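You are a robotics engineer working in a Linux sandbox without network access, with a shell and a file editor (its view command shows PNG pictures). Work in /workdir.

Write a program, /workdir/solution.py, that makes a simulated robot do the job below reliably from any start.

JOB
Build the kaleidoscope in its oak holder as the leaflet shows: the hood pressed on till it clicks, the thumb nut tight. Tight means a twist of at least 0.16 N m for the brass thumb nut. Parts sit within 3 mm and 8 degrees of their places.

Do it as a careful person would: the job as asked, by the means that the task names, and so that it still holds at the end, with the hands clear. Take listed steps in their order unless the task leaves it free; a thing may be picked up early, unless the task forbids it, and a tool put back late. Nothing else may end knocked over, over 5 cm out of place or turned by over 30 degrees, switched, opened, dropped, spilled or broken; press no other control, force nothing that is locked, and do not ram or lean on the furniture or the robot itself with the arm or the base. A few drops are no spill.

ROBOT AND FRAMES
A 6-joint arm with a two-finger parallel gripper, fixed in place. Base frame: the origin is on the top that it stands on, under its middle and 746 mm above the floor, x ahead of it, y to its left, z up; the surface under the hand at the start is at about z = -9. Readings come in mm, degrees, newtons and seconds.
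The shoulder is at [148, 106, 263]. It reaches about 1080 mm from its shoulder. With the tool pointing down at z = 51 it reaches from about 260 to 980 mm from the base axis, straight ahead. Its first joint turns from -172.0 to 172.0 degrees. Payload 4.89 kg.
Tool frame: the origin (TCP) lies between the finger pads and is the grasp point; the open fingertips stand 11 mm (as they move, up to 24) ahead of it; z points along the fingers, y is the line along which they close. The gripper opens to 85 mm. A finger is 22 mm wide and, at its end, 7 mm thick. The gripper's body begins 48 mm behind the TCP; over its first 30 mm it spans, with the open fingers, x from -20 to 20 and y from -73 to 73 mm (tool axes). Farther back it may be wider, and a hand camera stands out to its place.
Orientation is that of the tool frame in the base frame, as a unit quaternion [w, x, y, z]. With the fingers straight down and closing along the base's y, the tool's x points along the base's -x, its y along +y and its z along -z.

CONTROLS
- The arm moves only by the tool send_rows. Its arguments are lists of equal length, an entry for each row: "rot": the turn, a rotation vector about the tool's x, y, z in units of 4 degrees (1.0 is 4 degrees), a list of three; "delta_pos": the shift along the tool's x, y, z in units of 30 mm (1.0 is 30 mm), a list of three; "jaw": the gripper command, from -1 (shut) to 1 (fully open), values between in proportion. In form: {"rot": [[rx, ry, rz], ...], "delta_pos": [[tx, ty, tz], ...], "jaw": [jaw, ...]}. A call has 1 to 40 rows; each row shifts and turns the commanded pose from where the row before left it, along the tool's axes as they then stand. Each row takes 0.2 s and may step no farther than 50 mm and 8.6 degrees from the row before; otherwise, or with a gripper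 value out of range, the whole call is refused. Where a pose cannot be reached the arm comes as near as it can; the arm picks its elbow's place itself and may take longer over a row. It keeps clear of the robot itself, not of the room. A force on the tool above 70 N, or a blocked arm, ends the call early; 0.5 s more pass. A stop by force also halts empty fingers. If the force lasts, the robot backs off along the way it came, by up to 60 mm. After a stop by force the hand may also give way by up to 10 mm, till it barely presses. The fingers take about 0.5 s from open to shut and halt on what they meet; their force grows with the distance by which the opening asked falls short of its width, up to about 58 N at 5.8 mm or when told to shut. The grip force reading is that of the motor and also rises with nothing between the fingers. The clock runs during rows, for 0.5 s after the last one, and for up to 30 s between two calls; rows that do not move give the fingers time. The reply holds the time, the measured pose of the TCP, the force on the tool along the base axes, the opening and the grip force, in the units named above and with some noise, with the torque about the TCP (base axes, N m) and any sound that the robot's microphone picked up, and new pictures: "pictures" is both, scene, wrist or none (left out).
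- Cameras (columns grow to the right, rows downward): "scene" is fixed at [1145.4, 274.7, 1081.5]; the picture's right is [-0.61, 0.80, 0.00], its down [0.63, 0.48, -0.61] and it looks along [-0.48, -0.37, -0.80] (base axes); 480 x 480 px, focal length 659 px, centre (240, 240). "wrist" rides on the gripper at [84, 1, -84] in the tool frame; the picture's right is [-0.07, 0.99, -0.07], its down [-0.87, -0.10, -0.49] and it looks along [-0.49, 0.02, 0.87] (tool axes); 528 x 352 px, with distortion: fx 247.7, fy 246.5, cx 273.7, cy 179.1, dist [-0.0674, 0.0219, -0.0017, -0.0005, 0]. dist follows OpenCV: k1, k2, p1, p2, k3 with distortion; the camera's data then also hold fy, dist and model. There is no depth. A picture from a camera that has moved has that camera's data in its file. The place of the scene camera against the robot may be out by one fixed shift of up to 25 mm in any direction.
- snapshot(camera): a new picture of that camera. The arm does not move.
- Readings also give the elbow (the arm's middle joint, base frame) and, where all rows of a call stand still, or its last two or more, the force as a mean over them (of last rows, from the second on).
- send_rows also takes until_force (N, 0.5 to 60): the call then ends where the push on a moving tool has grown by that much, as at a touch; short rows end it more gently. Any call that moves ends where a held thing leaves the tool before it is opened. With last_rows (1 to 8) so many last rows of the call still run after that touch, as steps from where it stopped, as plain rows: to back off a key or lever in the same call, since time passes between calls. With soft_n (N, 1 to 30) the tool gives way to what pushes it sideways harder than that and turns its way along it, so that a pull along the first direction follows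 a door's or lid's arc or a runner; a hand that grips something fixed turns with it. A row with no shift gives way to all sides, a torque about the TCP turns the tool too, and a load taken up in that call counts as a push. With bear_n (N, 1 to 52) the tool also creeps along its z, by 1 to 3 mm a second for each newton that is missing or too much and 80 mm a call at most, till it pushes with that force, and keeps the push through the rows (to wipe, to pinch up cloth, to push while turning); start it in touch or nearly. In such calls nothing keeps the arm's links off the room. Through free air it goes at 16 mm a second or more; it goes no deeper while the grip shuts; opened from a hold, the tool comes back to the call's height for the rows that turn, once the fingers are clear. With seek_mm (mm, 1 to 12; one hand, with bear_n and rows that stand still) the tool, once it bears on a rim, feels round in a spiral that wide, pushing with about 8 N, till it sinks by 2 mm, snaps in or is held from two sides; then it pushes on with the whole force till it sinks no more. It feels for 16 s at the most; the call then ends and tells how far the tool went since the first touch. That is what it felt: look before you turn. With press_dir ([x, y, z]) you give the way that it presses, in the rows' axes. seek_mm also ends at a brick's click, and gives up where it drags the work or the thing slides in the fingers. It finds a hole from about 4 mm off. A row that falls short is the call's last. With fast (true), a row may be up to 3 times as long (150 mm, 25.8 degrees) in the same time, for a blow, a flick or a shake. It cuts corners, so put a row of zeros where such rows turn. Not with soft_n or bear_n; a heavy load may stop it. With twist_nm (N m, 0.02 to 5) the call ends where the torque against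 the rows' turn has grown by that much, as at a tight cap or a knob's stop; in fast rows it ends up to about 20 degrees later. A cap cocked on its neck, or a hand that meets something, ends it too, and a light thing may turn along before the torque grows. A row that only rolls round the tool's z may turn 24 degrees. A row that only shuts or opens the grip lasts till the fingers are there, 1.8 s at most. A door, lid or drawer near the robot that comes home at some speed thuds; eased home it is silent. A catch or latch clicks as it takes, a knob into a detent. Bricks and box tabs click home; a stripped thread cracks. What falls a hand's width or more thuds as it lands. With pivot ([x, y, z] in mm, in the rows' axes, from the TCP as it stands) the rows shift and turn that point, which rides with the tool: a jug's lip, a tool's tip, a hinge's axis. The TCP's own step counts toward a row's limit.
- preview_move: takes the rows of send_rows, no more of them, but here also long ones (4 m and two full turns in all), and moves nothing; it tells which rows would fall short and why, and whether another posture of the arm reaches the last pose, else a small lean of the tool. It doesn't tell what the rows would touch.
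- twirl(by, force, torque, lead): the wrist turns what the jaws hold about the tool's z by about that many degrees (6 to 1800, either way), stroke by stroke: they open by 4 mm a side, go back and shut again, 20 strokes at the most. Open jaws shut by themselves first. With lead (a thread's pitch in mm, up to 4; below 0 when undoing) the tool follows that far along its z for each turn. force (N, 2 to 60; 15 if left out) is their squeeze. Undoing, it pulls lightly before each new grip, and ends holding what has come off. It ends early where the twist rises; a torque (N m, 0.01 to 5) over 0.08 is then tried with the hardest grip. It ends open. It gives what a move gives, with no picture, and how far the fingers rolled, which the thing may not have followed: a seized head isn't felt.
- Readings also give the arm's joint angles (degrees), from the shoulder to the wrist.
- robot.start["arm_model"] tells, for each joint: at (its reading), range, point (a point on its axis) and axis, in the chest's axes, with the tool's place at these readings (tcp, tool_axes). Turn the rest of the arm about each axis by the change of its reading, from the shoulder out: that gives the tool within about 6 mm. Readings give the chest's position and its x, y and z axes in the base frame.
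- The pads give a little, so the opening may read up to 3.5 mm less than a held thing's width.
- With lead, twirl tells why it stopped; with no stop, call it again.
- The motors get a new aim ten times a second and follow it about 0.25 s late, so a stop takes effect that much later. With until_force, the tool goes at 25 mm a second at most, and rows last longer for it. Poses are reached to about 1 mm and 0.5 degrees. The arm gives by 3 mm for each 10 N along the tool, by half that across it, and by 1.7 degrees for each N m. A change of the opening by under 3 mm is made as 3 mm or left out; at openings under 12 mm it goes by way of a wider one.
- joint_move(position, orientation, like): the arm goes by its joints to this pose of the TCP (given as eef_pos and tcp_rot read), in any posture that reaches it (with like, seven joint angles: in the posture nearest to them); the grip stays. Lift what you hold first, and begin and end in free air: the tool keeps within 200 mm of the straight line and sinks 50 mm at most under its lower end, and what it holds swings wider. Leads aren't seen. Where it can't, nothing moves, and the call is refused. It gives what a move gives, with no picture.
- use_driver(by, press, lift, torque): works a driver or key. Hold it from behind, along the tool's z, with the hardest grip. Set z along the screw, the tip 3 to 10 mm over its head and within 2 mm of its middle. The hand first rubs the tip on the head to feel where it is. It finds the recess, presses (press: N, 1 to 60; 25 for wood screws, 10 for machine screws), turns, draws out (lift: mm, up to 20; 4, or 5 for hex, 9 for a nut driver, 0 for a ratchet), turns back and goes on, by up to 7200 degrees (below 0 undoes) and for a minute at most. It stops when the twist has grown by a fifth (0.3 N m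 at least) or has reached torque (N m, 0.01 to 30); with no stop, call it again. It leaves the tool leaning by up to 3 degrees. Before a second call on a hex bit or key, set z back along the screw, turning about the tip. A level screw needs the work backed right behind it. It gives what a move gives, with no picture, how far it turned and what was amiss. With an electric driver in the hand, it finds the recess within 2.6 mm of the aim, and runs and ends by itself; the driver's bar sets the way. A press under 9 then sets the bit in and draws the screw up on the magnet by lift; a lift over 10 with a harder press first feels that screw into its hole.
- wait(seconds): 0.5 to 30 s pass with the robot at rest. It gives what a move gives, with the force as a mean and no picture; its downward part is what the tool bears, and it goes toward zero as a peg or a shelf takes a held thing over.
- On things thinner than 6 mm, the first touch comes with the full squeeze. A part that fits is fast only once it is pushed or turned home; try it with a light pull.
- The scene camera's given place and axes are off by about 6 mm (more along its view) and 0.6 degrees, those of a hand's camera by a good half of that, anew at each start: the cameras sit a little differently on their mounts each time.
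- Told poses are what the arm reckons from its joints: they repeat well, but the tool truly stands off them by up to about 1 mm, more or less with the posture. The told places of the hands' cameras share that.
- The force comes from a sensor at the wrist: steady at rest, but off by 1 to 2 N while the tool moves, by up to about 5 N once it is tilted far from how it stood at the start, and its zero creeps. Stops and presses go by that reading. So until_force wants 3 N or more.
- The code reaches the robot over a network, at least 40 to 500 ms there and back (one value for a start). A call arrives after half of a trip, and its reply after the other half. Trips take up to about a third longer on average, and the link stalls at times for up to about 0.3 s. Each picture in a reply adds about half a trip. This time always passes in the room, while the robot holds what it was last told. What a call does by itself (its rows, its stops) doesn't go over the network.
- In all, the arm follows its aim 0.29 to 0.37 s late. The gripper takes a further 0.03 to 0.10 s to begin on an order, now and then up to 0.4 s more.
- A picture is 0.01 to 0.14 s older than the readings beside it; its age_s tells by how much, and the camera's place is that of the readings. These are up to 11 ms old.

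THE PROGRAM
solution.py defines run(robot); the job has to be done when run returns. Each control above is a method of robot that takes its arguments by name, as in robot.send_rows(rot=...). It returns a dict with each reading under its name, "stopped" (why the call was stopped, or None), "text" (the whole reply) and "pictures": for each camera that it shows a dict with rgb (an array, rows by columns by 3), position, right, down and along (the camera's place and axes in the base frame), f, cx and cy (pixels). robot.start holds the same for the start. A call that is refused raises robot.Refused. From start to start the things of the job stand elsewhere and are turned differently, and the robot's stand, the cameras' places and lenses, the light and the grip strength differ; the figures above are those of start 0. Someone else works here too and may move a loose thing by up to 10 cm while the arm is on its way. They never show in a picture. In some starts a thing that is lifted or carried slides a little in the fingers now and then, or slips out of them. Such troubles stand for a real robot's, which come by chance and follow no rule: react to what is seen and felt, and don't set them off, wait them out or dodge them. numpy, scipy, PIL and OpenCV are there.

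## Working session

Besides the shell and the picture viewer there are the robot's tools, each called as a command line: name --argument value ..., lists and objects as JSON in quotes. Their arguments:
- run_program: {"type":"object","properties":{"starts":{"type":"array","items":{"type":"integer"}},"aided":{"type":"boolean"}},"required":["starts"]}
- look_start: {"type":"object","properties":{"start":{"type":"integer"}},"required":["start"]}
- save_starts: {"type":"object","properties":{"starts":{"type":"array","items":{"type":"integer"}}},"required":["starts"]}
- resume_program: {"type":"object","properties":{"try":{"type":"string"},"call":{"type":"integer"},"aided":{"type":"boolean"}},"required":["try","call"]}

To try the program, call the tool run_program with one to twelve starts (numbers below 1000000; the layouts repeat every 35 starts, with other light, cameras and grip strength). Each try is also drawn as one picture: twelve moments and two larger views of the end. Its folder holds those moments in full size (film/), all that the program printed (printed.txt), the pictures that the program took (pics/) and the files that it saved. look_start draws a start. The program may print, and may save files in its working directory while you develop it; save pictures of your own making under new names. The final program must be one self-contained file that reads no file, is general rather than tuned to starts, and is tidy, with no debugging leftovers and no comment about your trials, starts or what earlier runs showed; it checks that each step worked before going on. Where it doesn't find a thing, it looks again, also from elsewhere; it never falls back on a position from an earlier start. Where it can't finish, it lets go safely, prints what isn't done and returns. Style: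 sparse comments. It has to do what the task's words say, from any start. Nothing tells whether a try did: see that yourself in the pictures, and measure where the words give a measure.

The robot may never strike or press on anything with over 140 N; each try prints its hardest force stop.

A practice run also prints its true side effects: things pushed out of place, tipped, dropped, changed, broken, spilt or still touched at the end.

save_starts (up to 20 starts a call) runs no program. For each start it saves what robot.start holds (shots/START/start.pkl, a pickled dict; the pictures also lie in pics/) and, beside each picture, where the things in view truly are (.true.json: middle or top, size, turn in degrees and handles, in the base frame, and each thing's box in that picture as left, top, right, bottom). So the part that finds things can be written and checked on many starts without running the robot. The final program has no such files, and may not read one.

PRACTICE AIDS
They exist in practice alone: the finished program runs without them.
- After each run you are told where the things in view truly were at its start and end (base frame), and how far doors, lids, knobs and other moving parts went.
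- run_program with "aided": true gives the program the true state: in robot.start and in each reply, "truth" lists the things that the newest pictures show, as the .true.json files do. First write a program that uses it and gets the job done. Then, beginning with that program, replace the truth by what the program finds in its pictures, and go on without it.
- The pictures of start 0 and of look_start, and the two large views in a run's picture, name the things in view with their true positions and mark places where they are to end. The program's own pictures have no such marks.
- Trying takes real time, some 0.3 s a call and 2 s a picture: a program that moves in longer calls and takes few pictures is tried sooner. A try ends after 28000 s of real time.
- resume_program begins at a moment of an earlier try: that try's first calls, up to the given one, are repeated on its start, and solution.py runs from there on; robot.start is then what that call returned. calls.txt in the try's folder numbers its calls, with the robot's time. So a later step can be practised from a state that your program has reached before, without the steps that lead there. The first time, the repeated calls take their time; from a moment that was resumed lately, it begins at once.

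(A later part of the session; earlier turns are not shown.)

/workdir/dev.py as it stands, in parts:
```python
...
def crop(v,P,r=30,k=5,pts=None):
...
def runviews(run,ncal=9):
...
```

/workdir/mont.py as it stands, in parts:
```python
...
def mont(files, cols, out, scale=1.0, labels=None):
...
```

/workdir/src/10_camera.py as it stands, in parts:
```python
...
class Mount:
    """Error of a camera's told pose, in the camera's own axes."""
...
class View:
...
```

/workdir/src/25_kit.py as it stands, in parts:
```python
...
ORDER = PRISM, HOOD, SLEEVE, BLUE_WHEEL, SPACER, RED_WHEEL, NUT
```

```bash
cd /workdir && cat src/50_search.py src/60_bench.py
```

```text
# ---------------------------------------------------------------- searching the pictures

class Grid:
    """A square of level cells round a place."""

    def __init__(self, middle, half, cell):
        self.cell = cell
        steps = np.arange(-half, half + 1, cell)
        self.points = np.stack(np.meshgrid(middle[0] + steps, middle[1] + steps, [0.0]), -1)[:, :, 0]

    def tint(self, views, name, z, doubt=0.5):
        """The share of the views in which each cell, at this height, shows the material."""
        total = count = 0.0
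        for view in views:
            pixels = view.project(self.points + z * UP)
            seen = view.sees(pixels)
            total, count = total + sample(view.tint(name), pixels) * seen, count + seen
        return total / (count + doubt)

    def disc(self, values, radius):
        steps = np.arange(-int(radius / self.cell) - 1, int(radius / self.cell) + 2)
        kernel = np.clip(radius / self.cell + 0.5 - np.hypot(*np.meshgrid(steps, steps)), 0, 1)
        return cv2.filter2D(values, -1, kernel / kernel.sum())

    def spot(self, values, radius, gap):
        """How much the values within the radius stand out from those round about."""
        inner, outer = radius + gap, radius + gap + 8
        around = (self.disc(values, outer) * outer ** 2 - self.disc(values, inner) * inner ** 2)
        return self.disc(values, radius) - 0.8 * around / (outer ** 2 - inner ** 2)

    def peaks(self, score, least, count, spacing):
        tops = (score >= ndimage.maximum_filter(score, 2 * int(spacing / self.cell) + 1)) & (score > least)
        return self.points[tops][np.argsort(-score[tops])[:count]]


def barrel_places(views, middle, half):
    """Places with a blue column standing on oak, the likeliest first."""
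    grid = Grid(middle, half, 5.0)
    blue = np.mean([grid.tint(views, "blue", z) for z in (55, 70, 85, 100, 115)], 0)
    oak = np.mean([grid.tint(views, "oak", z) for z in (0, 10)], 0)
    return grid.peaks(grid.disc(blue, 14) * grid.disc(oak, 45), 0.01, 4, 60)


def fit_barrel(views, near):
    """Tries the barrel's model in all turns and at several heights round a place."""
    grid = Grid(near, 60, 2.0)
    guesses = []
    for z in range(105, 175, 8):
        blue = grid.tint(views, "blue", z)
        size = (z + 5) / RIM_HEIGHT
        for place in grid.peaks(grid.spot(blue, 20, 6), 0.0, 1, 20):
            outlines = [Body(BARREL[:4], np.array([1, 1, size]), place + z * UP, turn([0, 0, yaw]))
                        for yaw in range(0, 120, 20)]
            guesses.append(max(outlines, key=lambda b: tint_share(views, "blue", b.world(level(
                np.arange(60.0, 360, 120)[:, None]) * np.arange(17, 28, 3.0)[:, None]))))
    tube = max((fit(b, views, [6, 6, 8, 0, 0, 10, 6, 0], (6, 4, 3, 2)) for b in guesses),
               key=lambda b: b.match, default=None)
    if tube is None:
        return None
    tube.scale[2] = (tube.place[2] + 5) / RIM_HEIGHT
    axle = [[AXLE_X, 0, z] for z in range(0, 66, 4)]
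    barrel = max((replace(tube, blocks=BARREL, axes=turn([0, 0, tube.yaw + k])) for k in (0, 120, 240)),
                 key=lambda b: tint_share(views, "brass", b.world(axle)))
    return fit(barrel, views, [3, 3, 3, 0, 0, 3, 3, 4], (4, 3, 2))


def tint_share(views, name, points):
    pixels = [view.project(points) for view in views]
    values = np.concatenate([sample(v.tint(name), p)[v.sees(p)] for v, p in zip(views, pixels)])
    return values.mean() if len(values) else 0.0


def sightings(part, views, middle, half, scale, table, others):
    """Fits of the part's model, standing upright, wherever its colour shows round a place."""
    grid = Grid(middle, half, 2.0)
    top = table + part.height * scale[2]
    radius = np.linalg.norm(part.patch[:, :2], axis=1).max() * scale[0]
    tint = grid.tint(views, part.tint, top + part.patch[0, 2] * scale[2])
    score = grid.spot(tint, radius, part.radius * scale[0] - radius + 3)
    for place in grid.peaks(score, 0.1, 6, 14):
        guesses = [Body(part.blocks, scale, place + top * UP, turn([0, 0, yaw]))
                   for yaw in (range(0, 120, 20) if part.sides else [0])]
        near = [v for v in views if v.sees(v.project(guesses[0].place[None]))[0]]
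        if near:
            spread = [5, 5, 1, 0, 0, 10 * bool(part.sides), 0, 0]
            yield max((fit(g, near, spread, (5, 3, 2), others) for g in guesses), key=lambda b: b.match)


def relief(views, middle, half, table):
    """Points above the table on which the views agree, found by sweeping a level plane upward."""
    grid = Grid(middle, half, 2.0)
    size = grid.points.shape[:2]
    coarse = cv2.resize(grid.points, (66, 66), interpolation=cv2.INTER_LINEAR)
    details = []
    for view in views:
        grey = np.log(view.image.mean(2) + 12)
        detail = cv2.GaussianBlur(grey, (0, 0), 1.0) - cv2.GaussianBlur(grey, (0, 0), 3.0)
        detail /= np.sqrt(cv2.GaussianBlur(detail ** 2, (0, 0), 3.0) + 0.012 ** 2)
        clear = cv2.erode(view.clear, np.ones((9, 9), np.uint8)).astype(np.float32)
        details.append(np.dstack([detail * clear, clear]))
    best, height = np.zeros(size), np.zeros(size)
    for z in table + np.arange(0, 330, 3.0):
        total, power, count = np.zeros((3, *size), np.float32)
        for view, detail in zip(views, details):
            if view.place[2] > z + 70:
                pixels = cv2.resize(view.project(coarse + z * UP).astype(np.float32), size)
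                seen, clear = cv2.split(cv2.remap(detail, pixels, None, cv2.INTER_LINEAR))
                total, power, count = total + seen, power + seen * seen, count + clear
        score = cv2.blur((total * total - power) / (count * np.maximum(count - 1, 0) + 6), (7, 7))
        height[score > best] = z
        best = np.maximum(best, score)
    points = (grid.points + height[..., None] * UP)[(best > 0.3) & (height > table + 8)]
    if len(points):
        points = points[cKDTree(points).query_ball_point(points, 12, return_length=True) >= 25]
    return points
# ---------------------------------------------------------------- moving about and looking round

LOOKOUT = 340.0


class Bench:
    """What is known of the workplace."""

    def __init__(self, robot):
        self.robot, self.arm = robot, Arm(robot)
        self.linkage = Linkage(robot.start)
        self.room = Room(self.linkage)
        self.cruise = 290.0
        self.barrel = self.tip = None
        self.loose, self.built, self.last_seen = {}, {}, {}

    @property
    def bodies(self):
        return [self.barrel, *self.built.values(), *self.loose.values()]

    def hand(self):
        balls = hand_balls(self.arm.opening)
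        if self.arm.load is None:
            return balls
        points = thinned(surface(self.arm.load), 8.0)
        return np.vstack([balls, np.column_stack([points, np.tile([0, 6], (len(points), 1))])])

    def travel(self, goal):
        arm, goal = self.arm, self.linkage.unwound(goal)
        hanging = 0 if arm.load is None else arm.place[2] - surface(arm.load.carried_by(arm))[:, 2].min() - 24
        there, down = self.room.route(arm.pose, goal, self.hand(), self.cruise + max(hanging, 0))
        arm.go(*there, gently=self.room.clearance(along([arm.pose, *there], 20), self.hand()) < 0.4)
        if down:
            arm.go(*down, gently=True)

    def view(self, target, heading, back, side=0.0, height=LOOKOUT):
        """A picture of the target, with the camera as near to the wanted side of it as the arm allows."""
        wanted = target - back * level(heading) + side * level(heading + 90)
        for share in np.linspace(0, 1, 25):
            eye = wanted + share * (self.room.home - wanted)
            middle = self.linkage.swing(eye)
            facing = middle + np.clip(wrap(heading - middle), -150, 150)
            pitch = np.clip(bearing([height + 95 - target[2], (target - eye) @ level(facing)]) - 17, -35, 30)
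            pose = Pose(eye, facing, pitch)
            pose = pose.shifted(-pose.axes @ self.arm.eye).at_height(height)
            if self.room.clearance([pose, pose.shifted(15 * UP)], self.hand()) > 0.8:
                break
        with suppress(Trouble):
            self.travel(pose)
        return self.arm.look()

    def circle_round(self, target, height, way=1):
        middle = self.linkage.swing(target)
        rise = height + 95 - target[2]
        return [self.view(target, middle + way * angle, rise * np.tan(np.radians(slant)), height=height)
                for angle, slant in zip(range(-135, 136, 45), (17, 30, 17, -5, 36, 8, 17))]

    def ring(self, radius, count):
        middle = self.linkage.swing(self.barrel.place)
        centre = self.barrel.place * [1, 1, 0]
        return [self.view(centre + radius * level(heading), heading, radius * 0.45)
                for heading in middle + 180 - (np.arange(count) + 0.5) * 360 / count]

    def calibrate(self, views):
        calibrate(views, self.arm.mount)
        for view in views:
            mask_hand(view, *view.hand, 1.0)

    def find_barrel(self):
        views = []
        for _ in range(2):
            scene = View(self.robot.snapshot(camera="scene")["pictures"]["scene"], Mount())
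            middle = scene.on_plane([scene.centre], 0)[0]
            for place in [*barrel_places([scene], middle, 500)[:2], middle]:
                self.room.home = self.linkage.shoulder + 560 * level(bearing(place - self.linkage.shoulder))
                above = self.circle_round(place + 150 * UP, self.cruise)
                views += above
                self.calibrate(views)
                for near in barrel_places(above, place, 250):
                    barrel = fit_barrel(above, near)
                    note("barrel", barrel and (barrel.place, barrel.scale, barrel.match))
                    if barrel and barrel.match > 0.5:
                        self.set_barrel(barrel, above)
                        return views
        raise Trouble("the barrel was not found")

    def set_barrel(self, barrel, views):
        self.barrel = replace(fit(barrel, views, [3, 3, 3, 0, 0, 3, 3, 4]), blocks=BARREL + HOLDER)
        axle = fit(replace(self.barrel, blocks=BARREL[-1:]), views, [1, 1, 0, 0, 0, 0, 0, 0], (2.5, 2))
        note("fine", self.barrel.place, self.barrel.scale, self.barrel.yaw, self.barrel.match, "axle", axle.place - self.barrel.place, axle.match)
        self.tip = axle.world([AXLE_X, 0, AXLE_TOP])
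        self.cruise = max(self.tip[2], 185) + 42
        self.room.table = self.barrel.world([0, 0, -RIM_HEIGHT])[2]
        self.room.put("barrel", surface(self.barrel))

    def survey(self):
        self.arm.grip(85)
        views = self.find_barrel()
        views += self.ring(240, 8)
        close = self.circle_round((self.barrel.place + self.tip) / 2, self.cruise)
        views += close
        self.calibrate(views)
        self.set_barrel(self.barrel, close)
        for part in ORDER:
            self.spot(part, views, self.barrel.place, 480)
        if len(self.loose) > 2:
            note("table", self.room.table, np.array([body.world([0, 0, -part.height])[2] for part, body in self.loose.items()]))
            self.room.table = np.median([body.world([0, 0, -part.height])[2] for part, body in self.loose.items()])
        self.room.put_relief("all round", relief(views, self.barrel.place, 520, self.room.table), self.bodies)

    def forget(self, part):
        self.loose.pop(part, None)
        self.room.put(part, [])

    def spot(self, part, views, middle, half):
        self.forget(part)
        found = sightings(part, views, middle, half, self.barrel.scale, self.room.table, [self.barrel, *self.built.values()])
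        body = max((b for b in found if tint_share(views, part.tint, b.world(part.patch)) > 0.25),
                   key=lambda b: b.match, default=None)
        note("spot", part.name, body and (body.place, round(body.match, 2)))
        if body is None or body.match < (0.45 if apart(body.place, middle) < 5 else 0.57):
            return None
        self.loose[part], self.last_seen[part] = body, body.place
        self.room.put(part, surface(body))
        return body

    def look_closer(self, part):
        """Looks at where the part was last seen, and maps what stands round it."""
        for _ in range(3):
            near = self.last_seen[part] * [1, 1, 0]
            middle = self.linkage.swing(near)
            views = [self.view(near + 50 * UP, middle + angle, 15, side)
                     for angle, side in zip((-60, -60, 0, 0, 60, 60), (75, -75, -75, 75, 75, -75))]
            body = self.spot(part, views, near, 260)
            if body is None:
                return None
            if apart(body.place, near) < 50:
                self.room.put_relief("near by", relief(views, near, 260, self.room.table), self.bodies)
                return body
        return None

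    def find(self, part):
        self.arm.grip(85)
        body = self.look_closer(part) if part in self.last_seen else None
        views = []
        for radius, count in ((200, 8), (430, 12)):
            if body is None:
                views += self.ring(radius, count) + self.circle_round(self.barrel.place, LOOKOUT)
                if self.spot(part, views, self.barrel.place, radius + 250):
                    body = self.look_closer(part)
        if body is None:
            raise Missing(f"the {part.name} was not found")
        return body
```

```bash
cd /workdir && cat src/70_job.py
```

```text
# ---------------------------------------------------------------- handling the parts

HOVER = 32.0


class Builder(Bench):
    def __init__(self, robot):
        super().__init__(robot)
        self.first_sight = None

    def width(self, part):
        return np.ptp(part.grip) * self.barrel.scale[0]

    def grasp(self, part, body, heading, pitch):
        """The pose in which the pads reach the part's bite down its sides."""
        pose = Pose(body.place - part.bite * body.scale[2] * UP, heading, pitch)
        x, y, z = pose.axes.T
        edge = np.clip(pitch / 4, -6, 6)
        shift = (11 - abs(edge)) * abs(x[2]) * UP - edge * x - tip_depth(self.width(part) - 2) * z
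        if part.sides:
            face = self.face_side(body.seen_from(pose))
            shift += face * np.mean(part.grip) * body.scale[0] * y
            if not pitch:
                # Off centre, so that the knuckles will pass the axle.
                shift += 2.5 * np.sign(level(self.barrel_heading(face)) @ self.barrel.axes[:, 0]) * x
        return self.linkage.unwound(pose.shifted(shift))

    @staticmethod
    def face_side(held):
        """Which finger, 1 or -1 along the tool's y, lies on a face of the three-sided part."""
        return np.sign(np.cos(np.radians(3 * bearing(held.axes[1]))))

    def easiest(self, headings):
        middle = self.linkage.swing(self.tip)
        return middle + min(wrap(np.array(headings) - middle), key=abs)

    @property
    def axle_heading(self):
        return self.easiest(self.barrel.yaw + np.array([0, 180]))

    def barrel_heading(self, face):
        return self.easiest(self.barrel.yaw - 90 * face + np.array([120, -120]))

    def best_pose(self, poses, hand, cost):
        """The pose with the most room round it and on the way to it, less its cost, and that room."""
        rooms = [self.room.clearance([p.shifted(z * UP) for z in (0, 10, 20, HOVER)], hand) for p in poses]
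        rated = sorted(((room - cost(p), room, p) for room, p in zip(rooms, poses) if room > 0), key=lambda r: -r[0])
        best = -np.inf, None, 0.0
        for bound, room, pose in rated[:25]:
            if bound > best[0] + 0.1:
                room = min(room, self.room.way_up(pose.shifted(HOVER * UP), hand, self.cruise + 30)[0])
                if room > 0 and room - cost(pose) > best[0]:
                    best = room - cost(pose), pose, room
        note("pose", round(best[2], 2), best[1] and (best[1].place.round(), round(best[1].heading), round(best[1].pitch)))
        return best[1:]

    def choose_grasp(self, part, body, failed):
        headings = body.yaw + 90 + np.arange(0, 360, 60 if part.sides else 15)
        poses = [self.grasp(part, body, h, p) for h in headings for p in (0, 10, -10, 18, -18, 26, -26, 34, -34, -43, -52, -60)]

        def cost(pose):
            tried = sum(abs(wrap(pose.heading - f.heading)) < 40 and apart(pose.place, f.place) < 30 for f in failed)
            return (0.5 * bool(pose.pitch) + 0.01 * abs(pose.pitch) + 0.6 * tried
                    + 0.001 * abs(pose.heading - self.linkage.swing(pose.place)))

        return self.best_pose(poses, hand_balls(self.width(part) + 20), cost)

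    def pick(self, part, failed):
        arm = self.arm
        body = self.find(part)
        self.forget(part)
        pose, _ = self.choose_grasp(part, body, failed)
        if pose is None:
            raise Trouble(f"the hand cannot get at the {part.name}")
        failed.append(pose)
        arm.grip(self.width(part) + 20)
        hover = pose.shifted(HOVER * UP)
        self.travel(hover)
        views = [arm.look()]
        for ahead in (60, 40, -50):
            beside = hover.shifted(ahead * level(pose.heading) + 10 * UP)
            if self.room.clearance(along([hover, beside], 15), self.hand()) > 0.9:
                arm.go(beside, gently=True)
                views.append(arm.look())
                arm.go(hover, gently=True)
                break
        rough, body = body, fit(body, views, [3, 3, 0.3, 0, 0, 2 * bool(part.sides), 0, 0], others=self.bodies)
        note("close", len(views), body.place - rough.place, round(body.match, 2))
        if body.match < 0.45:
            raise Trouble(f"the {part.name} is no longer there")
        pose = self.grasp(part, body, pose.heading + wrap(body.yaw - rough.yaw), pose.pitch)
        arm.settle(pose)
        last = fit(body, [arm.look()], [3, 3, 0, 0, 0, 0, 0, 0])
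        note("last", last.place - body.place, round(last.match, 2), arm.place - pose.place)
        if last.match < 0.35 or apart(last.place, body.place) > 3:
            raise Trouble(f"the {part.name} is no longer there")
        self.arm.load = body.seen_from(pose.at_height(arm.place[2]))
        arm.grip(self.width(part) - 4.5)
        self.check_hold(part)
        self.first_sight = self.arm.load, self.sight_in_hand(self.arm.load)
        failed.pop()
        arm.go(hover, gently=True)

    def check_hold(self, part):
        if not self.arm.holding:
            raise Trouble(f"the {part.name} is not in the hand")

    def sight_in_hand(self, guess):
        arm = self.arm
        view = arm.look()
        freedoms = np.zeros((4, 8))
        freedoms[:3, :3], freedoms[3, 3:6] = arm.axes.T * [[2], [0.4], [2]], 2 * arm.axes[:, 1]
        seen = fit(guess.carried_by(arm), [view], freedoms).seen_from(arm)
        if seen.match < 0.75 or np.linalg.norm(seen.place - guess.place) > 1.5:
            for x, z, tilt in itertools.product((-8, -4, 0, 4, 8), (0, 4, 8), (-9, 0, 9)):
                moved = guess.changed(np.array([x, 0, z, 0, tilt, 0, 0, 0]))
                other = fit(moved.carried_by(arm), [view], freedoms).seen_from(arm)
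                other.match -= 0.03 + 0.005 * abs(tilt)
                seen = max(seen, other, key=lambda b: b.match)
            seen = fit(seen.carried_by(arm), [view], freedoms, (3, 2)).seen_from(arm)
        note("in hand", seen.place - guess.place, Rotation.from_matrix(seen.axes @ guess.axes.T).as_rotvec(degrees=True)[1].round(2), round(seen.match, 2))
        return seen

    def follow_slide(self, part):
        """Corrects the held part's pose by what has changed since it was gripped."""
        self.check_hold(part)
        gripped, first = self.first_sight
        now = self.sight_in_hand(first)
        slid = gripped.seen_from(first).carried_by(now)
        foot = [0, 0, -part.height]
        if now.match > 0.55 and np.linalg.norm(slid.world(foot) - self.arm.load.world(foot)) > 1.0:
            note("SLID", slid.place - self.arm.load.place)
            self.arm.load = slid

    def putting(self, top, heading):
        """The pose that holds the part upright with its top at this place."""
        pitch = bearing(-self.arm.load.axes[[2, 0], 2])
        pose = Pose(top, heading, pitch)
        return self.linkage.unwound(pose.shifted(-pose.axes @ self.arm.load.place))

    @property
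    def top(self):
        return self.arm.load.carried_by(self.arm).place[2]

    def release(self):
        self.arm.load = None
        self.arm.grip(self.arm.opening + 16)

    def free_spots(self):
        """Open places between things that are known to be on the table."""
        known = [self.barrel.place, *self.last_seen.values()]
        spots = np.vstack([np.linspace(a, b, 12) for a, b in itertools.combinations(known, 2)])
        spots = thinned(spots * [1, 1, 0], 20.0) + self.room.table * UP
        room = np.minimum(self.room.tree.query(spots + 15 * UP)[0], 110)
        awkward = np.maximum(np.abs(apart(spots, self.linkage.shoulder) - 600) - 200, 0)
        cramped = [max(150 - apart(spot, self.tip), 0) + 80 * (1 - self.room.clearance(
            [Pose(spot + 25 * UP, self.linkage.swing(spot))], hand_balls(40))) for spot in spots]
        return spots[np.argsort(awkward + cramped - room + 0.03 * apart(spots, self.arm.place))[:4]]

    def set_down(self, part):
        height = part.height * self.barrel.scale[2]
        poses = [self.putting(spot + height * UP, h) for spot in self.free_spots() for h in range(0, 360, 20)]
        pose, _ = self.best_pose(poses, hand_balls(self.arm.opening + 16),
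                                 lambda p: 0.001 * abs(p.heading - self.arm.pose.heading))
        if pose is None:
            raise Trouble(f"there is no room to set the {part.name} down")
        top = self.arm.load.carried_by(pose).place
        self.travel(pose.shifted(HOVER * UP))
        self.follow_slide(part)
        self.arm.settle(self.putting(top + 4 * UP, pose.heading))
        self.arm.sink(10, force=3)
        note("set down", self.top - top[2])
        self.release()
        self.last_seen[part] = top
        self.arm.go(self.arm.pose.shifted(HOVER * UP), gently=True)

    def seated(self, part):
        """The part's model at its place in the kaleidoscope."""
        place = (self.barrel.place if part.sides else self.tip).copy()
        place[2] = self.barrel.world([0, 0, part.seat])[2]
        return replace(self.barrel, blocks=part.blocks, place=place)

    def install(self, part):
        arm = self.arm
        face = self.face_side(arm.load)
        self.feed(part, self.barrel_heading(face) if part.sides else self.axle_heading)
        if part is NUT:
            self.tighten()
        self.release()
        if part is HOOD:
            self.press_hood(face)
        arm.go(arm.pose.at_height(self.cruise))

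    def feed(self, part, heading):
        """Lowers the part onto its seat, feeling for the way in if it meets an edge."""
        arm, tall = self.arm, self.barrel.scale[2]
        seat = self.seated(part).place
        mouth = self.barrel.world([0, 0, PRISM.seat * (part is HOOD)]) if part.sides else self.tip
        entry = mouth + part.height * tall * UP
        self.travel(self.putting(entry + 11 * UP, heading))
        arm.heard = ""
        for n in range(14):
            if n % 4 == 0:
                self.follow_slide(part)
            aside = (0.9 if part.sides else 0.4) * np.sqrt(n) * level(137.5 * n)
            pose = self.putting(entry + 3 * UP + aside, heading)
            if abs(pose.pitch) > 8 or abs(arm.load.place[0]) > 7:
                raise Trouble(f"the {part.name} has slid too far")
            arm.settle(pose)
            for _ in range(3):
                arm.sink(self.top - seat[2] + 2)
                note("sunk", part.name, round((self.top - seat[2]) / tall, 1), (arm.load.carried_by(arm).place - seat)[:2])
                self.check_hold(part)
                if seat[2] + part.short * tall < self.top < entry[2] - 8:
                    arm.bear(6, seek_mm=2)
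                    note("seek", round((self.top - seat[2]) / tall, 1), (arm.load.carried_by(arm).place - seat)[:2])
                if self.top < seat[2] + part.short * tall:
                    return
                if self.top > entry[2] - 8:
                    break
            note("PECK")
            arm.go(arm.pose.at_height(pose.place[2] + 5))
        raise Trouble(f"the {part.name} does not go on")

    def press_hood(self, face):
        """Presses with the fingertips on the brass on both sides of the window."""
        arm, hood = self.arm, self.seated(HOOD)
        pose = Pose(hood.place + (tip_depth(32) + 4) * UP, self.barrel_heading(face))
        x, y, _ = pose.axes.T
        pose = pose.shifted(-4.7 * hood.scale[0] * face * y - 2 * np.sign(x @ hood.axes[:, 0]) * x)
        arm.go(arm.pose.at_height(pose.place[2] + 6), gently=True)
        arm.grip(32 * hood.scale[0])
        for again in range(3):
            arm.settle(pose)
            arm.sink(8)
            for force in (12, 26, 40, 52):
                arm.bear(force)
                if self.clicked:
                    break
            if again and not self.clicked:
                arm.sink(4, force=10)
            note("pressed", arm.heard, force, arm.place[2] - tip_depth(32) - hood.place[2])
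            arm.rise(28)
            if self.clicked:
                return

    @property
    def clicked(self):
        return "snap" in self.arm.heard or "click" in self.arm.heard

    def tighten(self):
        arm = self.arm
        nut = arm.load.carried_by(arm)
        pose = self.grasp(NUT, replace(nut, place=np.r_[self.tip[:2], nut.place[2]]), arm.pose.heading, 0)
        if np.linalg.norm(pose.place - arm.place) > 1.2 or abs(arm.pose.pitch) > 1:
            note("RECENTRE", pose.place - arm.place)
            self.release()
            arm.settle(pose)
        arm.load = None
        for _ in range(6):
            arm.twirl(by=1800, force=20, torque=0.22, lead=1.0)
            note("twirl", arm.stopped, round(arm.place[2] - pose.place[2], 1))
            if arm.stopped:
                return

    def in_place(self, part):
        """Looks whether the part sits where it belongs, and where the axle stands now."""
        self.arm.grip(85)
        views = []
        for ahead, side in ((10, 35), (75, 0), (10, -35)):
            pose = Pose(self.tip, self.axle_heading).at_height(self.cruise)
            self.travel(pose.shifted(pose.axes @ [-ahead, side, 0]))
            views.append(self.arm.look())
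        seated, others = self.seated(part), [self.barrel, *self.built.values()]
        guesses = [replace(seated, place=seated.place + rise * UP) for rise in range(0, 24, 4)]
        body = max((fit(g, views, [1, 1, 2, 0, 0, 0, 0, 0], (4, 3, 2), others) for g in guesses), key=lambda b: b.match)
        end = fit(replace(self.barrel, blocks=AXLE_END, place=self.tip), views, [1.5, 1.5, 0, 0, 0, 0, 0, 0], (4, 3, 2, 2))
        note("in place", part.name, body.place - seated.place, round(body.match, 2))
        note("tip", end.place - self.tip, round(end.match, 2))
        if end.match > 0.45:
            self.tip = end.place
        return body.match > 0.4 and abs(body.place[2] - seated.place[2]) < 2.8

    def recover(self, part):
        """Gets the hand empty and up in the clear."""
        arm = self.arm
        if self.arm.load is not None and arm.holding:
            self.set_down(part)
        elif self.arm.load is not None:
            self.last_seen[part] = arm.place
            self.release()
        arm.go(*self.room.way_up(arm.pose, self.hand(), self.cruise)[1], gently=True)

    def add(self, part):
        failed = []
        for _ in range(7):
            try:
                note("=====", part.name)
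                self.pick(part, failed)
                if abs(self.arm.pose.pitch) > 5:
                    self.set_down(part)
                    continue
                self.install(part)
            except Missing:
                raise
            except Trouble as trouble:
                note("TROUBLE", trouble, self.arm.place)
                self.recover(part)
                continue
            self.in_place(part)
            self.built[part] = self.seated(part)
            self.room.put(part, surface(self.built[part]))
            return
        raise Trouble(f"the {part.name} could not be fitted")


def run(robot):
    builder = Builder(robot)
    try:
        builder.survey()
        for part in ORDER:
            builder.add(part)
        builder.arm.go(builder.arm.pose.at_height(LOOKOUT))
        print("The kaleidoscope is built.")
    except Trouble as trouble:
        print(f"Stopped: {trouble}. Not fitted:", ", ".join(p.name for p in ORDER if p not in builder.built))
```

```bash
cd /workdir && cat dev.py devlog.py exp3.py exp4.py ev.sh seg.sh st.py ed.py; nproc; free -g
```

```text
import glob,pickle,time,sys
for _f in sorted(glob.glob('/workdir/src/*.py')): exec(compile(open(_f).read(),_f,'exec'))
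from mont import mont
np.set_printoptions(precision=2,suppress=True,linewidth=170)
S4=[0,2,3,5,10,11,19,20,22,27,28,33]
def load4(s): return pickle.load(open(f'/workdir/runs/004_start{s}/log.pkl','rb'))
def quat(q): return Rotation.from_quat([*q[1:],q[0]]).as_matrix()
def crop(v,P,r=30,k=5,pts=None):
    c=np.round(v.project(np.array(P,float))).astype(int)
    im=cv2.getRectSubPix(v.rgb,(2*r+1,2*r+1),(float(np.clip(c[0],0,v.size[0]-1)),float(np.clip(c[1],0,v.size[1]-1))))[:,:,::-1]
    im=cv2.resize(im,None,fx=k,fy=k,interpolation=cv2.INTER_CUBIC)
    for col,pp in (pts or []):
        for p in pp:
            q=(p-c+r+0.5)*k-0.5
            if abs(q).max()<5000: cv2.circle(im,(int(round(q[0])),int(round(q[1]))),1,col,-1)
    return im
def overlay(v,body,P=None,r=40,k=4,others=()):
    l,px,n,c=visible_edges(body,v,others)
    return crop(v,body.place if P is None else P,r,k,[((0,255,0),px)])
def shapefit(make,q,body,views,free,reaches=(4,3,2,2)):
    """dev: fit shape params q together with pose"""
    q=np.array(q,float); F=np.diag(free)[np.array(free)>0]; x=np.zeros(len(F))
    for reach in reaches:
        A=[];R=[];W=[]
        b=replace(body,blocks=make(q)).changed(x@F)
        var=[replace(b,blocks=make(q+1e-5*e)) for e in np.eye(len(q))]+[b.changed(1e-5*f) for f in F]
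        for v in views:
            l,px,n,c=visible_edges(b,v)
            if not len(l): continue
            o,s=find_edges(v,px,n,c,reach)
            al=lambda bb: np.vstack([k.edges(b.local(v.place)) for k in bb.blocks])[:,:3]
            a0=al(b); idx=cKDTree(a0).query(l)[1]
            A.append(np.column_stack([np.sum((v.project(bb.world(al(bb)[idx]))-px)*n,1)/1e-5 for bb in var])); R.append(-o); W.append(np.clip((s-3)/9,0,1))
        A=np.vstack(A);R=np.concatenate(R);W=np.concatenate(W); d=np.zeros(A.shape[1])
        for w in np.geomspace(reach,.2*reach,8):
            ww=W/(1+((R+A@d)/w)**2); d=-np.linalg.solve(A.T*ww@A+.05*np.eye(len(d)),A.T@(ww*R))
        q=q+d[:len(q)]; x=x+d[len(q):]
    return q,replace(body,blocks=make(q)).changed(x@F),np.mean(W*np.exp(-((R+A@d)/1.2)**2))
def views4(s):
    st,log,T=load4(s)
    m=Mount(); V=[View(r['pictures']['wrist'],m) for r in log]
    if 'mask_hand' in globals():
        for v,r in zip(V,log): mask_hand(v,np.array(r['eef_pos']),quat(r['tcp_rot']),r['opening'],6)
    P=calibrate(V,m)
    if 'mask_hand' in globals():
        for v,r in zip(V,log): mask_hand(v,np.array(r['eef_pos']),quat(r['tcp_rot']),r['opening'],1)
    sc=T['blue glass wheel']['size'][0]/100; h=T['kaleidoscope barrel']['size'][2]/205
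    return V,T,np.array([sc,sc,h]),P
def runviews(run,ncal=9):
    L=pickle.load(open(f'/workdir/runs/{run}/log.pkl','rb')); m=Mount(); V={}
    for i,(n,kw,r) in enumerate(L):
        if 'eef_pos' in r: last=r
        if i and 'wrist' in (r.get('pictures') or {}):
            v=View(r['pictures']['wrist'],m); v.hand=(np.array(last['eef_pos']),quat(last['tcp_rot']),last['opening']); mask_hand(v,*v.hand,7); V[i]=v
    calibrate(list(V.values())[:ncal],m)
    for v in V.values(): mask_hand(v,*v.hand,.5)
    return L,V
NAMES={'mirror prism':'mirror prism','hood':'brass end hood','sleeve':'long brass sleeve','blue wheel':'blue glass wheel','spacer':'black spacer','red wheel':'red glass wheel','thumb nut':'brass thumb nut'}
def note(*a): pass
def shots(run,*ns):
    L=pickle.load(open(f'/workdir/runs/{run}/log.pkl','rb'))
    return [list(L[n][2]['pictures'].values())[0]['rgb'][:,:,::-1].copy() for n in ns]

class Logged:
    def __init__(s, robot):
        s._r=robot; s.start=robot.start; s.Refused=robot.Refused; s.log=[('start',{},robot.start)]; s.f=open('trace.txt','w'); s.n=0
    def __getattr__(s, name):
        def call(**kw):
            r=getattr(s._r,name)(**kw); s.log.append((name,kw,r)); s.n+=1
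            o={k:v for k,v in kw.items() if k not in('rot','delta_pos','jaw')}
            x={k:v for k,v in r.items() if k not in ('stopped','text','pictures','truth','time_s','eef_pos','tcp_rot','ft_force','wrist_torque','opening','grasp_force','joint angles','elbow','chest position','chest axes') and not k.startswith(('joints allow','stop','mean f'))}
            print(s.n,name[:6],len(kw.get('jaw',[])),o or '',r.get('time_s'),r.get('eef_pos'),'F',r.get('ft_force'),'T',r.get('wrist_torque'),'o',r.get('opening'),r.get('grasp_force'),(r.get('stopped') or '')[:70],x or '',file=s.f,flush=True)
            return r
        return call
    def note(s,*a):
        print('#',*a,file=s.f,flush=True)
_run=run
def run(robot):
    import pickle,builtins
    np.set_printoptions(precision=2,suppress=True,linewidth=170)
    L=Logged(robot); globals()['note']=L.note
    try: _run(L)
    finally: pickle.dump(L.log,open('log.pkl','wb'))

def _add(self, part):
    failed = []
    for _ in range(5):
        try:
            note("=====", part.name)
            self.pick(part, failed)
            if abs(self.arm.pose.pitch) > 5:
                self.set_down(part); continue
            self.install(part)
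        except Missing:
            note('MISSING'); return
        except Trouble as trouble:
            note("TROUBLE", str(trouble)[:60], self.arm.place); at=self.arm.place
            self.recover(part)
            if 'left the tool' in str(trouble) or 'not in the hand' in str(trouble):
                self.arm.grip(85); self.look_closer(part); self.robot.snapshot(camera='scene')
                nm={'hood':'hood','sleeve':'sleeve','blue wheel':'blue glass wheel','red wheel':'red glass wheel'}.get(part.name,part.name)
                t=[t for k,kw,r in self.robot.log[-12:] for t in r.get('truth') or [] if nm in t['name']]
                if not t: note('FELL unseen'); return
                t=t[-1]; note('FELL',part.name,'from',at.round(),'by',(np.array(t['centre'])-at).round(),'tilt',t.get('tilt'),t['foot_top_z'])
                if t.get('tilt') and not (part in (SLEEVE,SPACER) and t['tilt']>175): return
            continue
        self.in_place(part)
        self.built[part] = self.seated(part)
        self.room.put(part, surface(self.built[part]))
        return
Builder.add=_add

def _truth(self,part):
    nm={'blue wheel':'blue glass wheel','red wheel':'red glass wheel'}.get(part.name,part.name)
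    t=[t for k,kw,r in self.robot.log[self.n0:] for t in r.get('truth') or [] if nm in t['name']]
    return t[-1] if t else None
def run(robot):
    import pickle
    self=Builder(robot); self.survey(); D=[]; rng=np.random.default_rng(int(abs(self.tip[0]*10)))
    for part in (BLUE_WHEEL,RED_WHEEL,NUT,SPACER,SLEEVE,HOOD,PRISM):
        n=0
        for k in range(5):
            try:
                note('=====',part.name); self.pick(part,[])
                if abs(self.arm.pose.pitch)>5: self.set_down(part); continue
                spot=self.free_spots()[0]; z=rng.uniform(120,250)
                self.travel(self.putting(spot+(z+part.height)*UP,self.linkage.swing(spot)))
                self.arm.load=None; self.arm.jaws=min(85,self.arm.opening+25); self.arm.send([np.r_[rng.uniform(-2,2,2),0,level(rng.uniform(0,360))*12]]*4); self.arm.grip(85)
            except Missing: break
            except Trouble as e:
                note('TROUBLE',str(e)[:50]); spot=self.arm.place; z=spot[2]; self.recover(part)
                if 'left the' not in str(e): continue
            self.arm.grip(85); self.n0=len(robot.log); robot.snapshot(camera='scene'); self.view(spot*[1,1,0],self.linkage.swing(spot),30); t=_truth(self,part)
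            if not t: note('FELL unseen'); break
            near=np.array([*t['centre'][:2],0.]); n0=len(robot.log)
            if t['centre'][2]>-50 and (t['tilt'] or 0)>2:
                W=[self.view(near + 50 * UP, self.linkage.swing(near) + angle, 15, side) for angle, side in zip((-60, -60, 0, 0, 60, 60), (75, -75, -75, 75, 75, -75))]
                C=[]
                for dh in (0,70,-70,140):
                    p=Pose(near+(self.room.table+75)*UP,self.linkage.swing(near)+dh); p=p.shifted(25*level(p.heading))
                    if len(C)<2 and self.room.clearance([p],self.hand())>.95:
                        with suppress(Trouble): self.travel(p); C.append(self.arm.look())
                for v in W+C: v._tints={}; v.__dict__.pop('image',0)
                D.append((part.name,t,[v.__dict__|{'mount':v.mount.error} for v in W+C],self.barrel.scale,self.room.table)); pickle.dump(D,open('drops.pkl','wb'))
            note('FELL',part.name,'from',round(z),'by',apart(near,spot).round(),'tilt',t.get('tilt'),t['centre'][2]-round(self.room.table))
            self.last_seen[part]=near; n+=1
            if (t['tilt'] or 0)>2: self.room.put(part,near+rng.uniform(-1,1,(300,3))*[1,1,.3]*(70 if part is PRISM else 30))
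            if (t['tilt'] or 0)>2 or n>=2 or t['centre'][2]<-50: break
#!/bin/bash
# ev.sh RUN [pattern]: notable events per start
for d in runs/$1_start*; do echo "--- $d"; awk -v pat="${2:-TROUBLE|FELL|SEEK|MISSING|SLID|twirl}" '/^# =====/{p=$3} /^#/ && $0~pat {sub(/^# /,""); sub(/stopped in row [0-9]+: /,""); sub(/; the commanded pose is now the measured one/,""); print n,p,substr($0,1,130)} /^[0-9]/{n=$1}' $d/trace.txt; done
f () 
{ 
    awk -v a=$2 -v b=$3 '/^[0-9]/{n=$1} n>=a&&n<=b' runs/$1/trace.txt | grep -v snapsh | sed -e "s/'press_dir': \[[^]]*\]//" -e 's/the force on the tool changed by as much as was ask/touch/' -e "s/send_r //" -e "s/'until_force': //" | cut -c1-${4:-190};
    echo
}
f "$@"
import sys,glob,re,collections
run=sys.argv[1]
for key in sys.argv[2:]:
    D=collections.defaultdict(list)
    for d in sorted(glob.glob(f'runs/{run}_start*')):
        p=''
        for l in open(d+'/trace.txt'):
            if l.startswith('# ====='): p=l[8:].strip()
            if l.startswith('# '+key):
                t=l[2+len(key):].replace(p,'') if p else l[2+len(key):]
                v=[float(x) for x in re.findall(r'-?\d+\.?\d*(?:e-?\d+)?',t)]
                D[p].append(d.split('start')[1]+':'+','.join(('%.1f'%x if (i<len(v)-1 or key in('sunk','touch')) else '%.2f'%x).replace('-0.','-.') for i,x in enumerate(v)))
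    print('##',key)
    for p,v in D.items(): print(p[:6],re.sub(r'(?<=[:,])0\.','.',' '.join(v)))
def ed(name,*pairs):
    import glob
    p=glob.glob(f'/workdir/src/*{name}*.py')[0]; s=open(p).read()
    for a,b in zip(pairs[::2],pairs[1::2]):
        assert s.count(a)==1,(s.count(a),a)
        s=s.replace(a,b)
    open(p,'w').write(s)
2
               total        used        free      shared  buff/cache   available
Mem:               3           0           3           0           0           3
Swap:              0           0           0
```

View /workdir/start0/pics/000_scene.png

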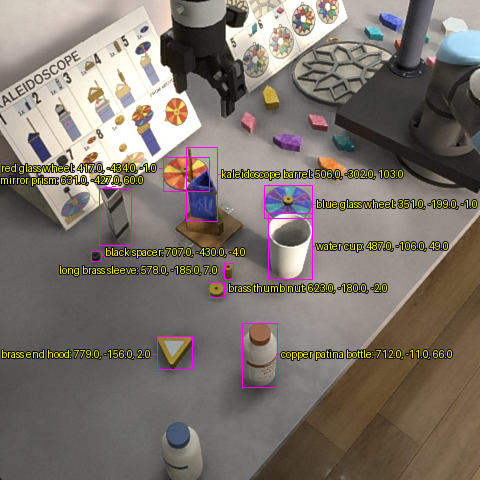

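```bash
cd /workdir && cat >> dev.py <<'E'
def drops():
    out=[]
    for s in (6,7,8,11):
        for name,t,vs,scale,table in pickle.load(open(f'/workdir/runs/010_start{s}/drops.pkl','rb')):
            V=[]
            for d in vs:
                v=View.__new__(View); v.__dict__.update(d); v.mount=Mount(d['mount']); V.append(v)
            out.append((s,[p for p in ORDER if p.name==name][0],t,V,scale,table))
    return out
E
cat mont.py; cat > t9.py <<'E'
from dev import *
D=drops(); rows=[]
for s,p,t,V,scale,table in D:
    print(s,p.name,len(V),scale,round(table,1),{k:v for k,v in t.items() if k in('centre','tilt','size','turn','foot_top_z')})
    r={'mirror prism':110,'hood':60}.get(p.name,36)
    rows.append([cv2.resize(crop(v,t['centre'],r if i else r//2,4),(260,260)) for i,v in enumerate([V[2]]+V[6:8])])
print(D[0][2])
ims=[i for r in rows for i in (r+[r[0]*0]*3)[:3]]
cv2.imwrite('tmp/a.png',np.vstack([np.hstack(ims[i:i+6]) for i in range(0,30,6)]))
E
python3 t9.py
```

```text
import sys, cv2, numpy as np
def mont(files, cols, out, scale=1.0, labels=None):
    ims=[cv2.imread(f) if isinstance(f,str) else f for f in files]
    ims=[cv2.resize(i,None,fx=scale,fy=scale,interpolation=cv2.INTER_CUBIC if scale>1 else cv2.INTER_AREA) for i in ims]
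    h=max(i.shape[0] for i in ims); w=max(i.shape[1] for i in ims)
    rows=(len(ims)+cols-1)//cols
    M=np.zeros((rows*h,cols*w,3),np.uint8)
    for k,i in enumerate(ims):
        M[k//cols*h:k//cols*h+i.shape[0],k%cols*w:k%cols*w+i.shape[1]]=i
        if labels: cv2.putText(M,str(labels[k]),(k%cols*w+3,k//cols*h+14),0,0.5,(0,255,0),1)
    cv2.imwrite(out,M)
if __name__=='__main__':
    mont(sys.argv[4:],int(sys.argv[2]),sys.argv[1],float(sys.argv[3]),[f[-22:] for f in sys.argv[4:]])
6 thumb nut 8 [1.05 1.05 1.1 ] 0.2 {'centre': [577.0, 198.0, 13.0], 'size': [29.0, 29.0, 16.0], 'tilt': 90, 'foot_top_z': [-6.0, 32.0]}
6 sleeve 8 [1.05 1.05 1.1 ] 0.2 {'centre': [612.0, 81.0, 8.0], 'size': [17.0, 17.0, 35.0], 'tilt': 90, 'foot_top_z': [-3.0, 18.0]}
7 red wheel 8 [1.01 1.01 0.94] -5.8 {'centre': [793.0, -74.0, 10.0], 'size': [100.0, 100.0, 16.0], 'tilt': 10, 'foot_top_z': [-9.0, 30.0]}
7 thumb nut 8 [1.01 1.01 0.94] -5.8 {'centre': [841.0, -230.0, 1.0], 'size': [28.0, 28.0, 14.0], 'tilt': 180, 'foot_top_z': [-6.0, 8.0]}
7 spacer 8 [1.01 1.01 0.94] -5.8 {'centre': [829.0, -181.0, 2.0], 'size': [18.0, 18.0, 9.0], 'tilt': 90, 'foot_top_z': [-9.0, 14.0]}
8 spacer 8 [1.03 1.03 1.02] -1.3 {'centre': [480.0, -224.0, 4.0], 'size': [18.0, 18.0, 9.0], 'tilt': 180, 'foot_top_z': [-1.0, 8.0]}
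8 sleeve 8 [1.03 1.03 1.02] -1.3 {'centre': [646.0, -177.0, 6.0], 'size': [16.0, 16.0, 32.0], 'tilt': 90, 'foot_top_z': [-4.0, 17.0]}
11 sleeve 7 [0.89 0.89 0.97] -8.4 {'centre': [501.0, -224.0, -2.0], 'size': [14.0, 14.0, 31.0], 'tilt': 90, 'foot_top_z': [-11.0, 7.0]}
11 hood 8 [0.89 0.89 0.97] -8.4 {'centre': [465.0, -406.0, 15.0], 'size': [54.0, 47.0, 21.0], 'tilt': 90, 'foot_top_z': [-8.0, 39.0]}
11 mirror prism 8 [0.89 0.89 0.97] -8.4 {'centre': [352.0, -348.0, 7.0], 'size': [36.0, 31.0, 136.0], 'tilt': 90, 'foot_top_z': [-8.0, 23.0]}
{'name': 'brass thumb nut', 'centre': [577.0, 198.0, 13.0], 'size': [29.0, 29.0, 16.0], 'yaw': 12.0, 'tilt': 90, 'foot_top_z': [-6.0, 32.0]}
```

View /workdir/tmp/a.png

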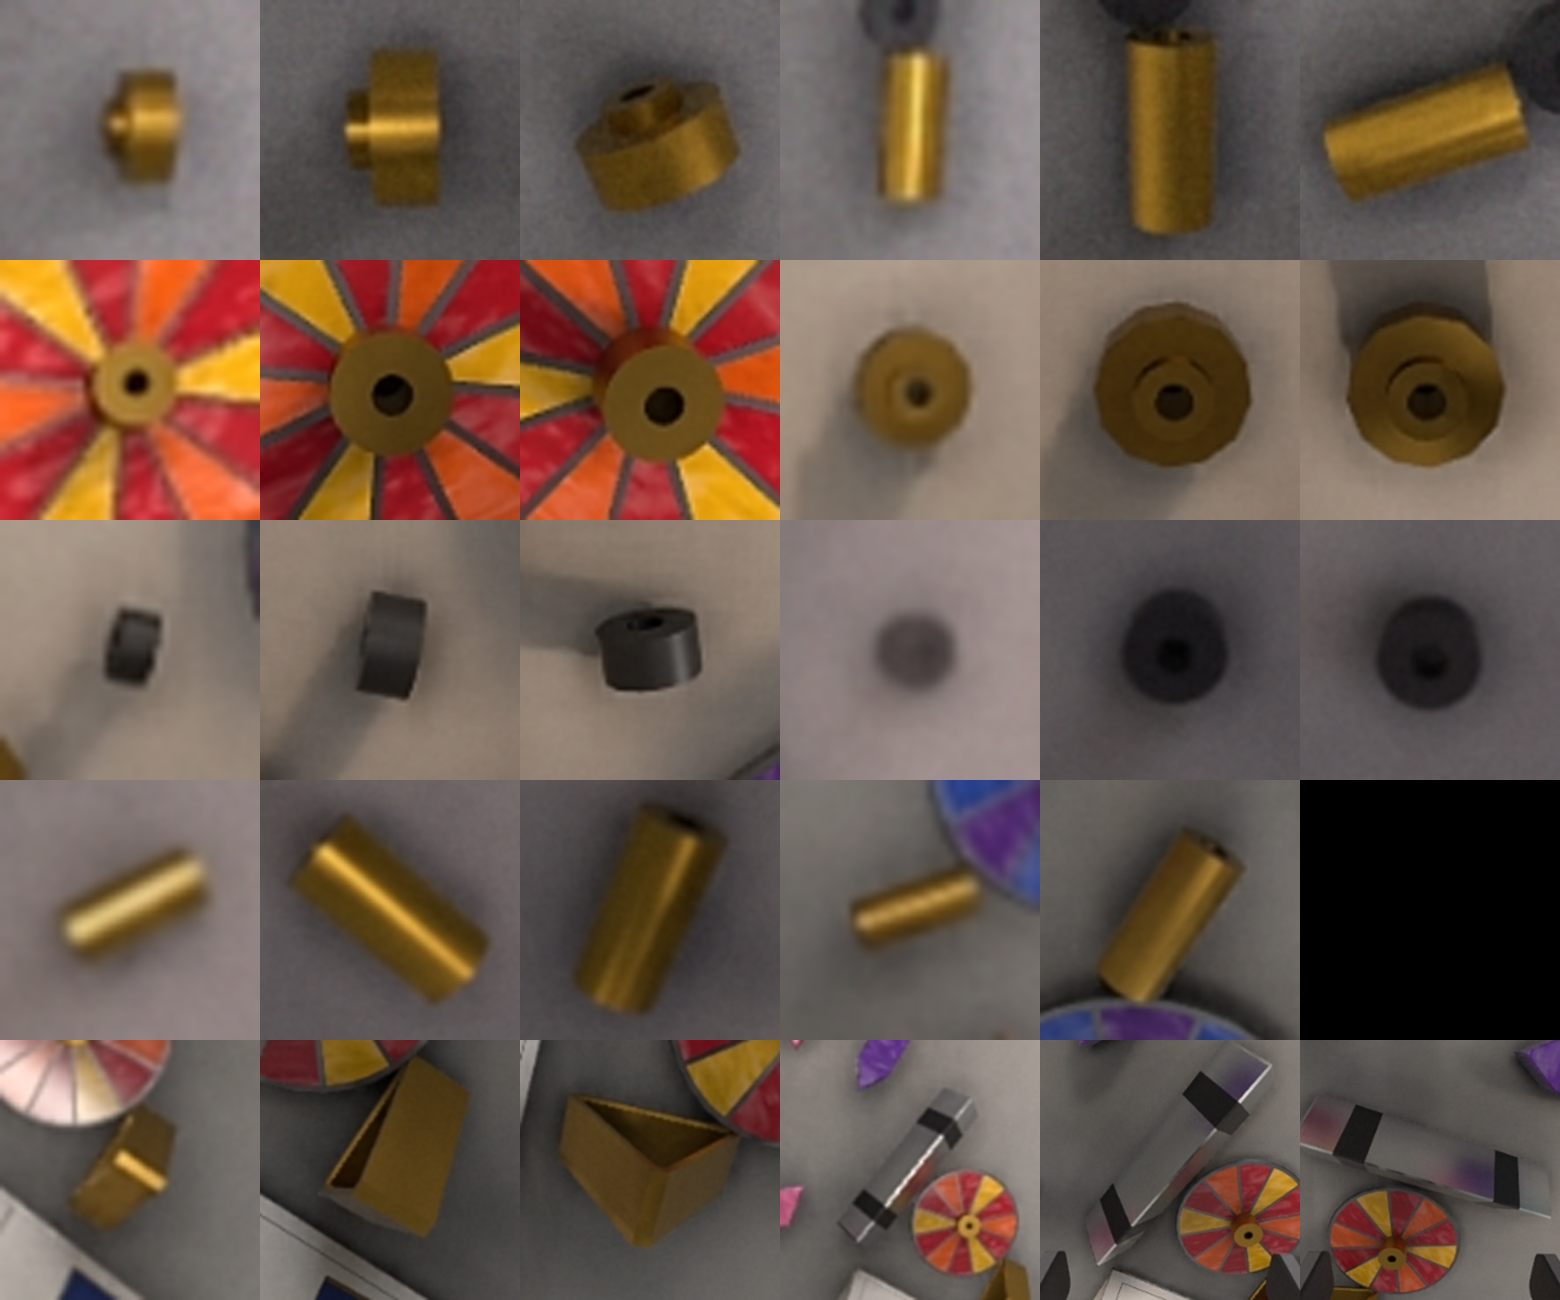

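```bash
cd /workdir && ls runs/010_start11 runs/010_start11/film | head -30; cat > t9.py <<'E'
from dev import *
D=drops(); s,p,t,V,scale,table=D[8]
a=[crop(v,t['centre'],55,4) for v in V[6:8]]
s,p,t,V,scale,table=D[9]
fs=sorted(glob.glob('runs/010_start11/film/*'))
print(cv2.imread(fs[0]).shape)
L,W=runviews('008_start0')
k=[i for i in W if i>123]; print(k[:14])
mont(a+[cv2.imread(fs[3]),cv2.imread(fs[6])],4,'tmp/a.png')
E
python3 t9.py
```

```text
runs/010_start11:
calls.txt
drops.pkl
film
film.png
log.pkl
pics
printed.txt
solution.py
trace.txt

runs/010_start11/film:
00_0s.png
01_31s.png
02_97s.png
03_141s.png
04_219s.png
05_300s.png
06_463s.png
07_610s.png
08_744s.png
09_854s.png
10_997s.png
11_1098s.png
(400, 640, 3)
[126, 128, 130, 132, 134, 136, 138, 140, 142, 144, 146, 148, 152, 154]
```

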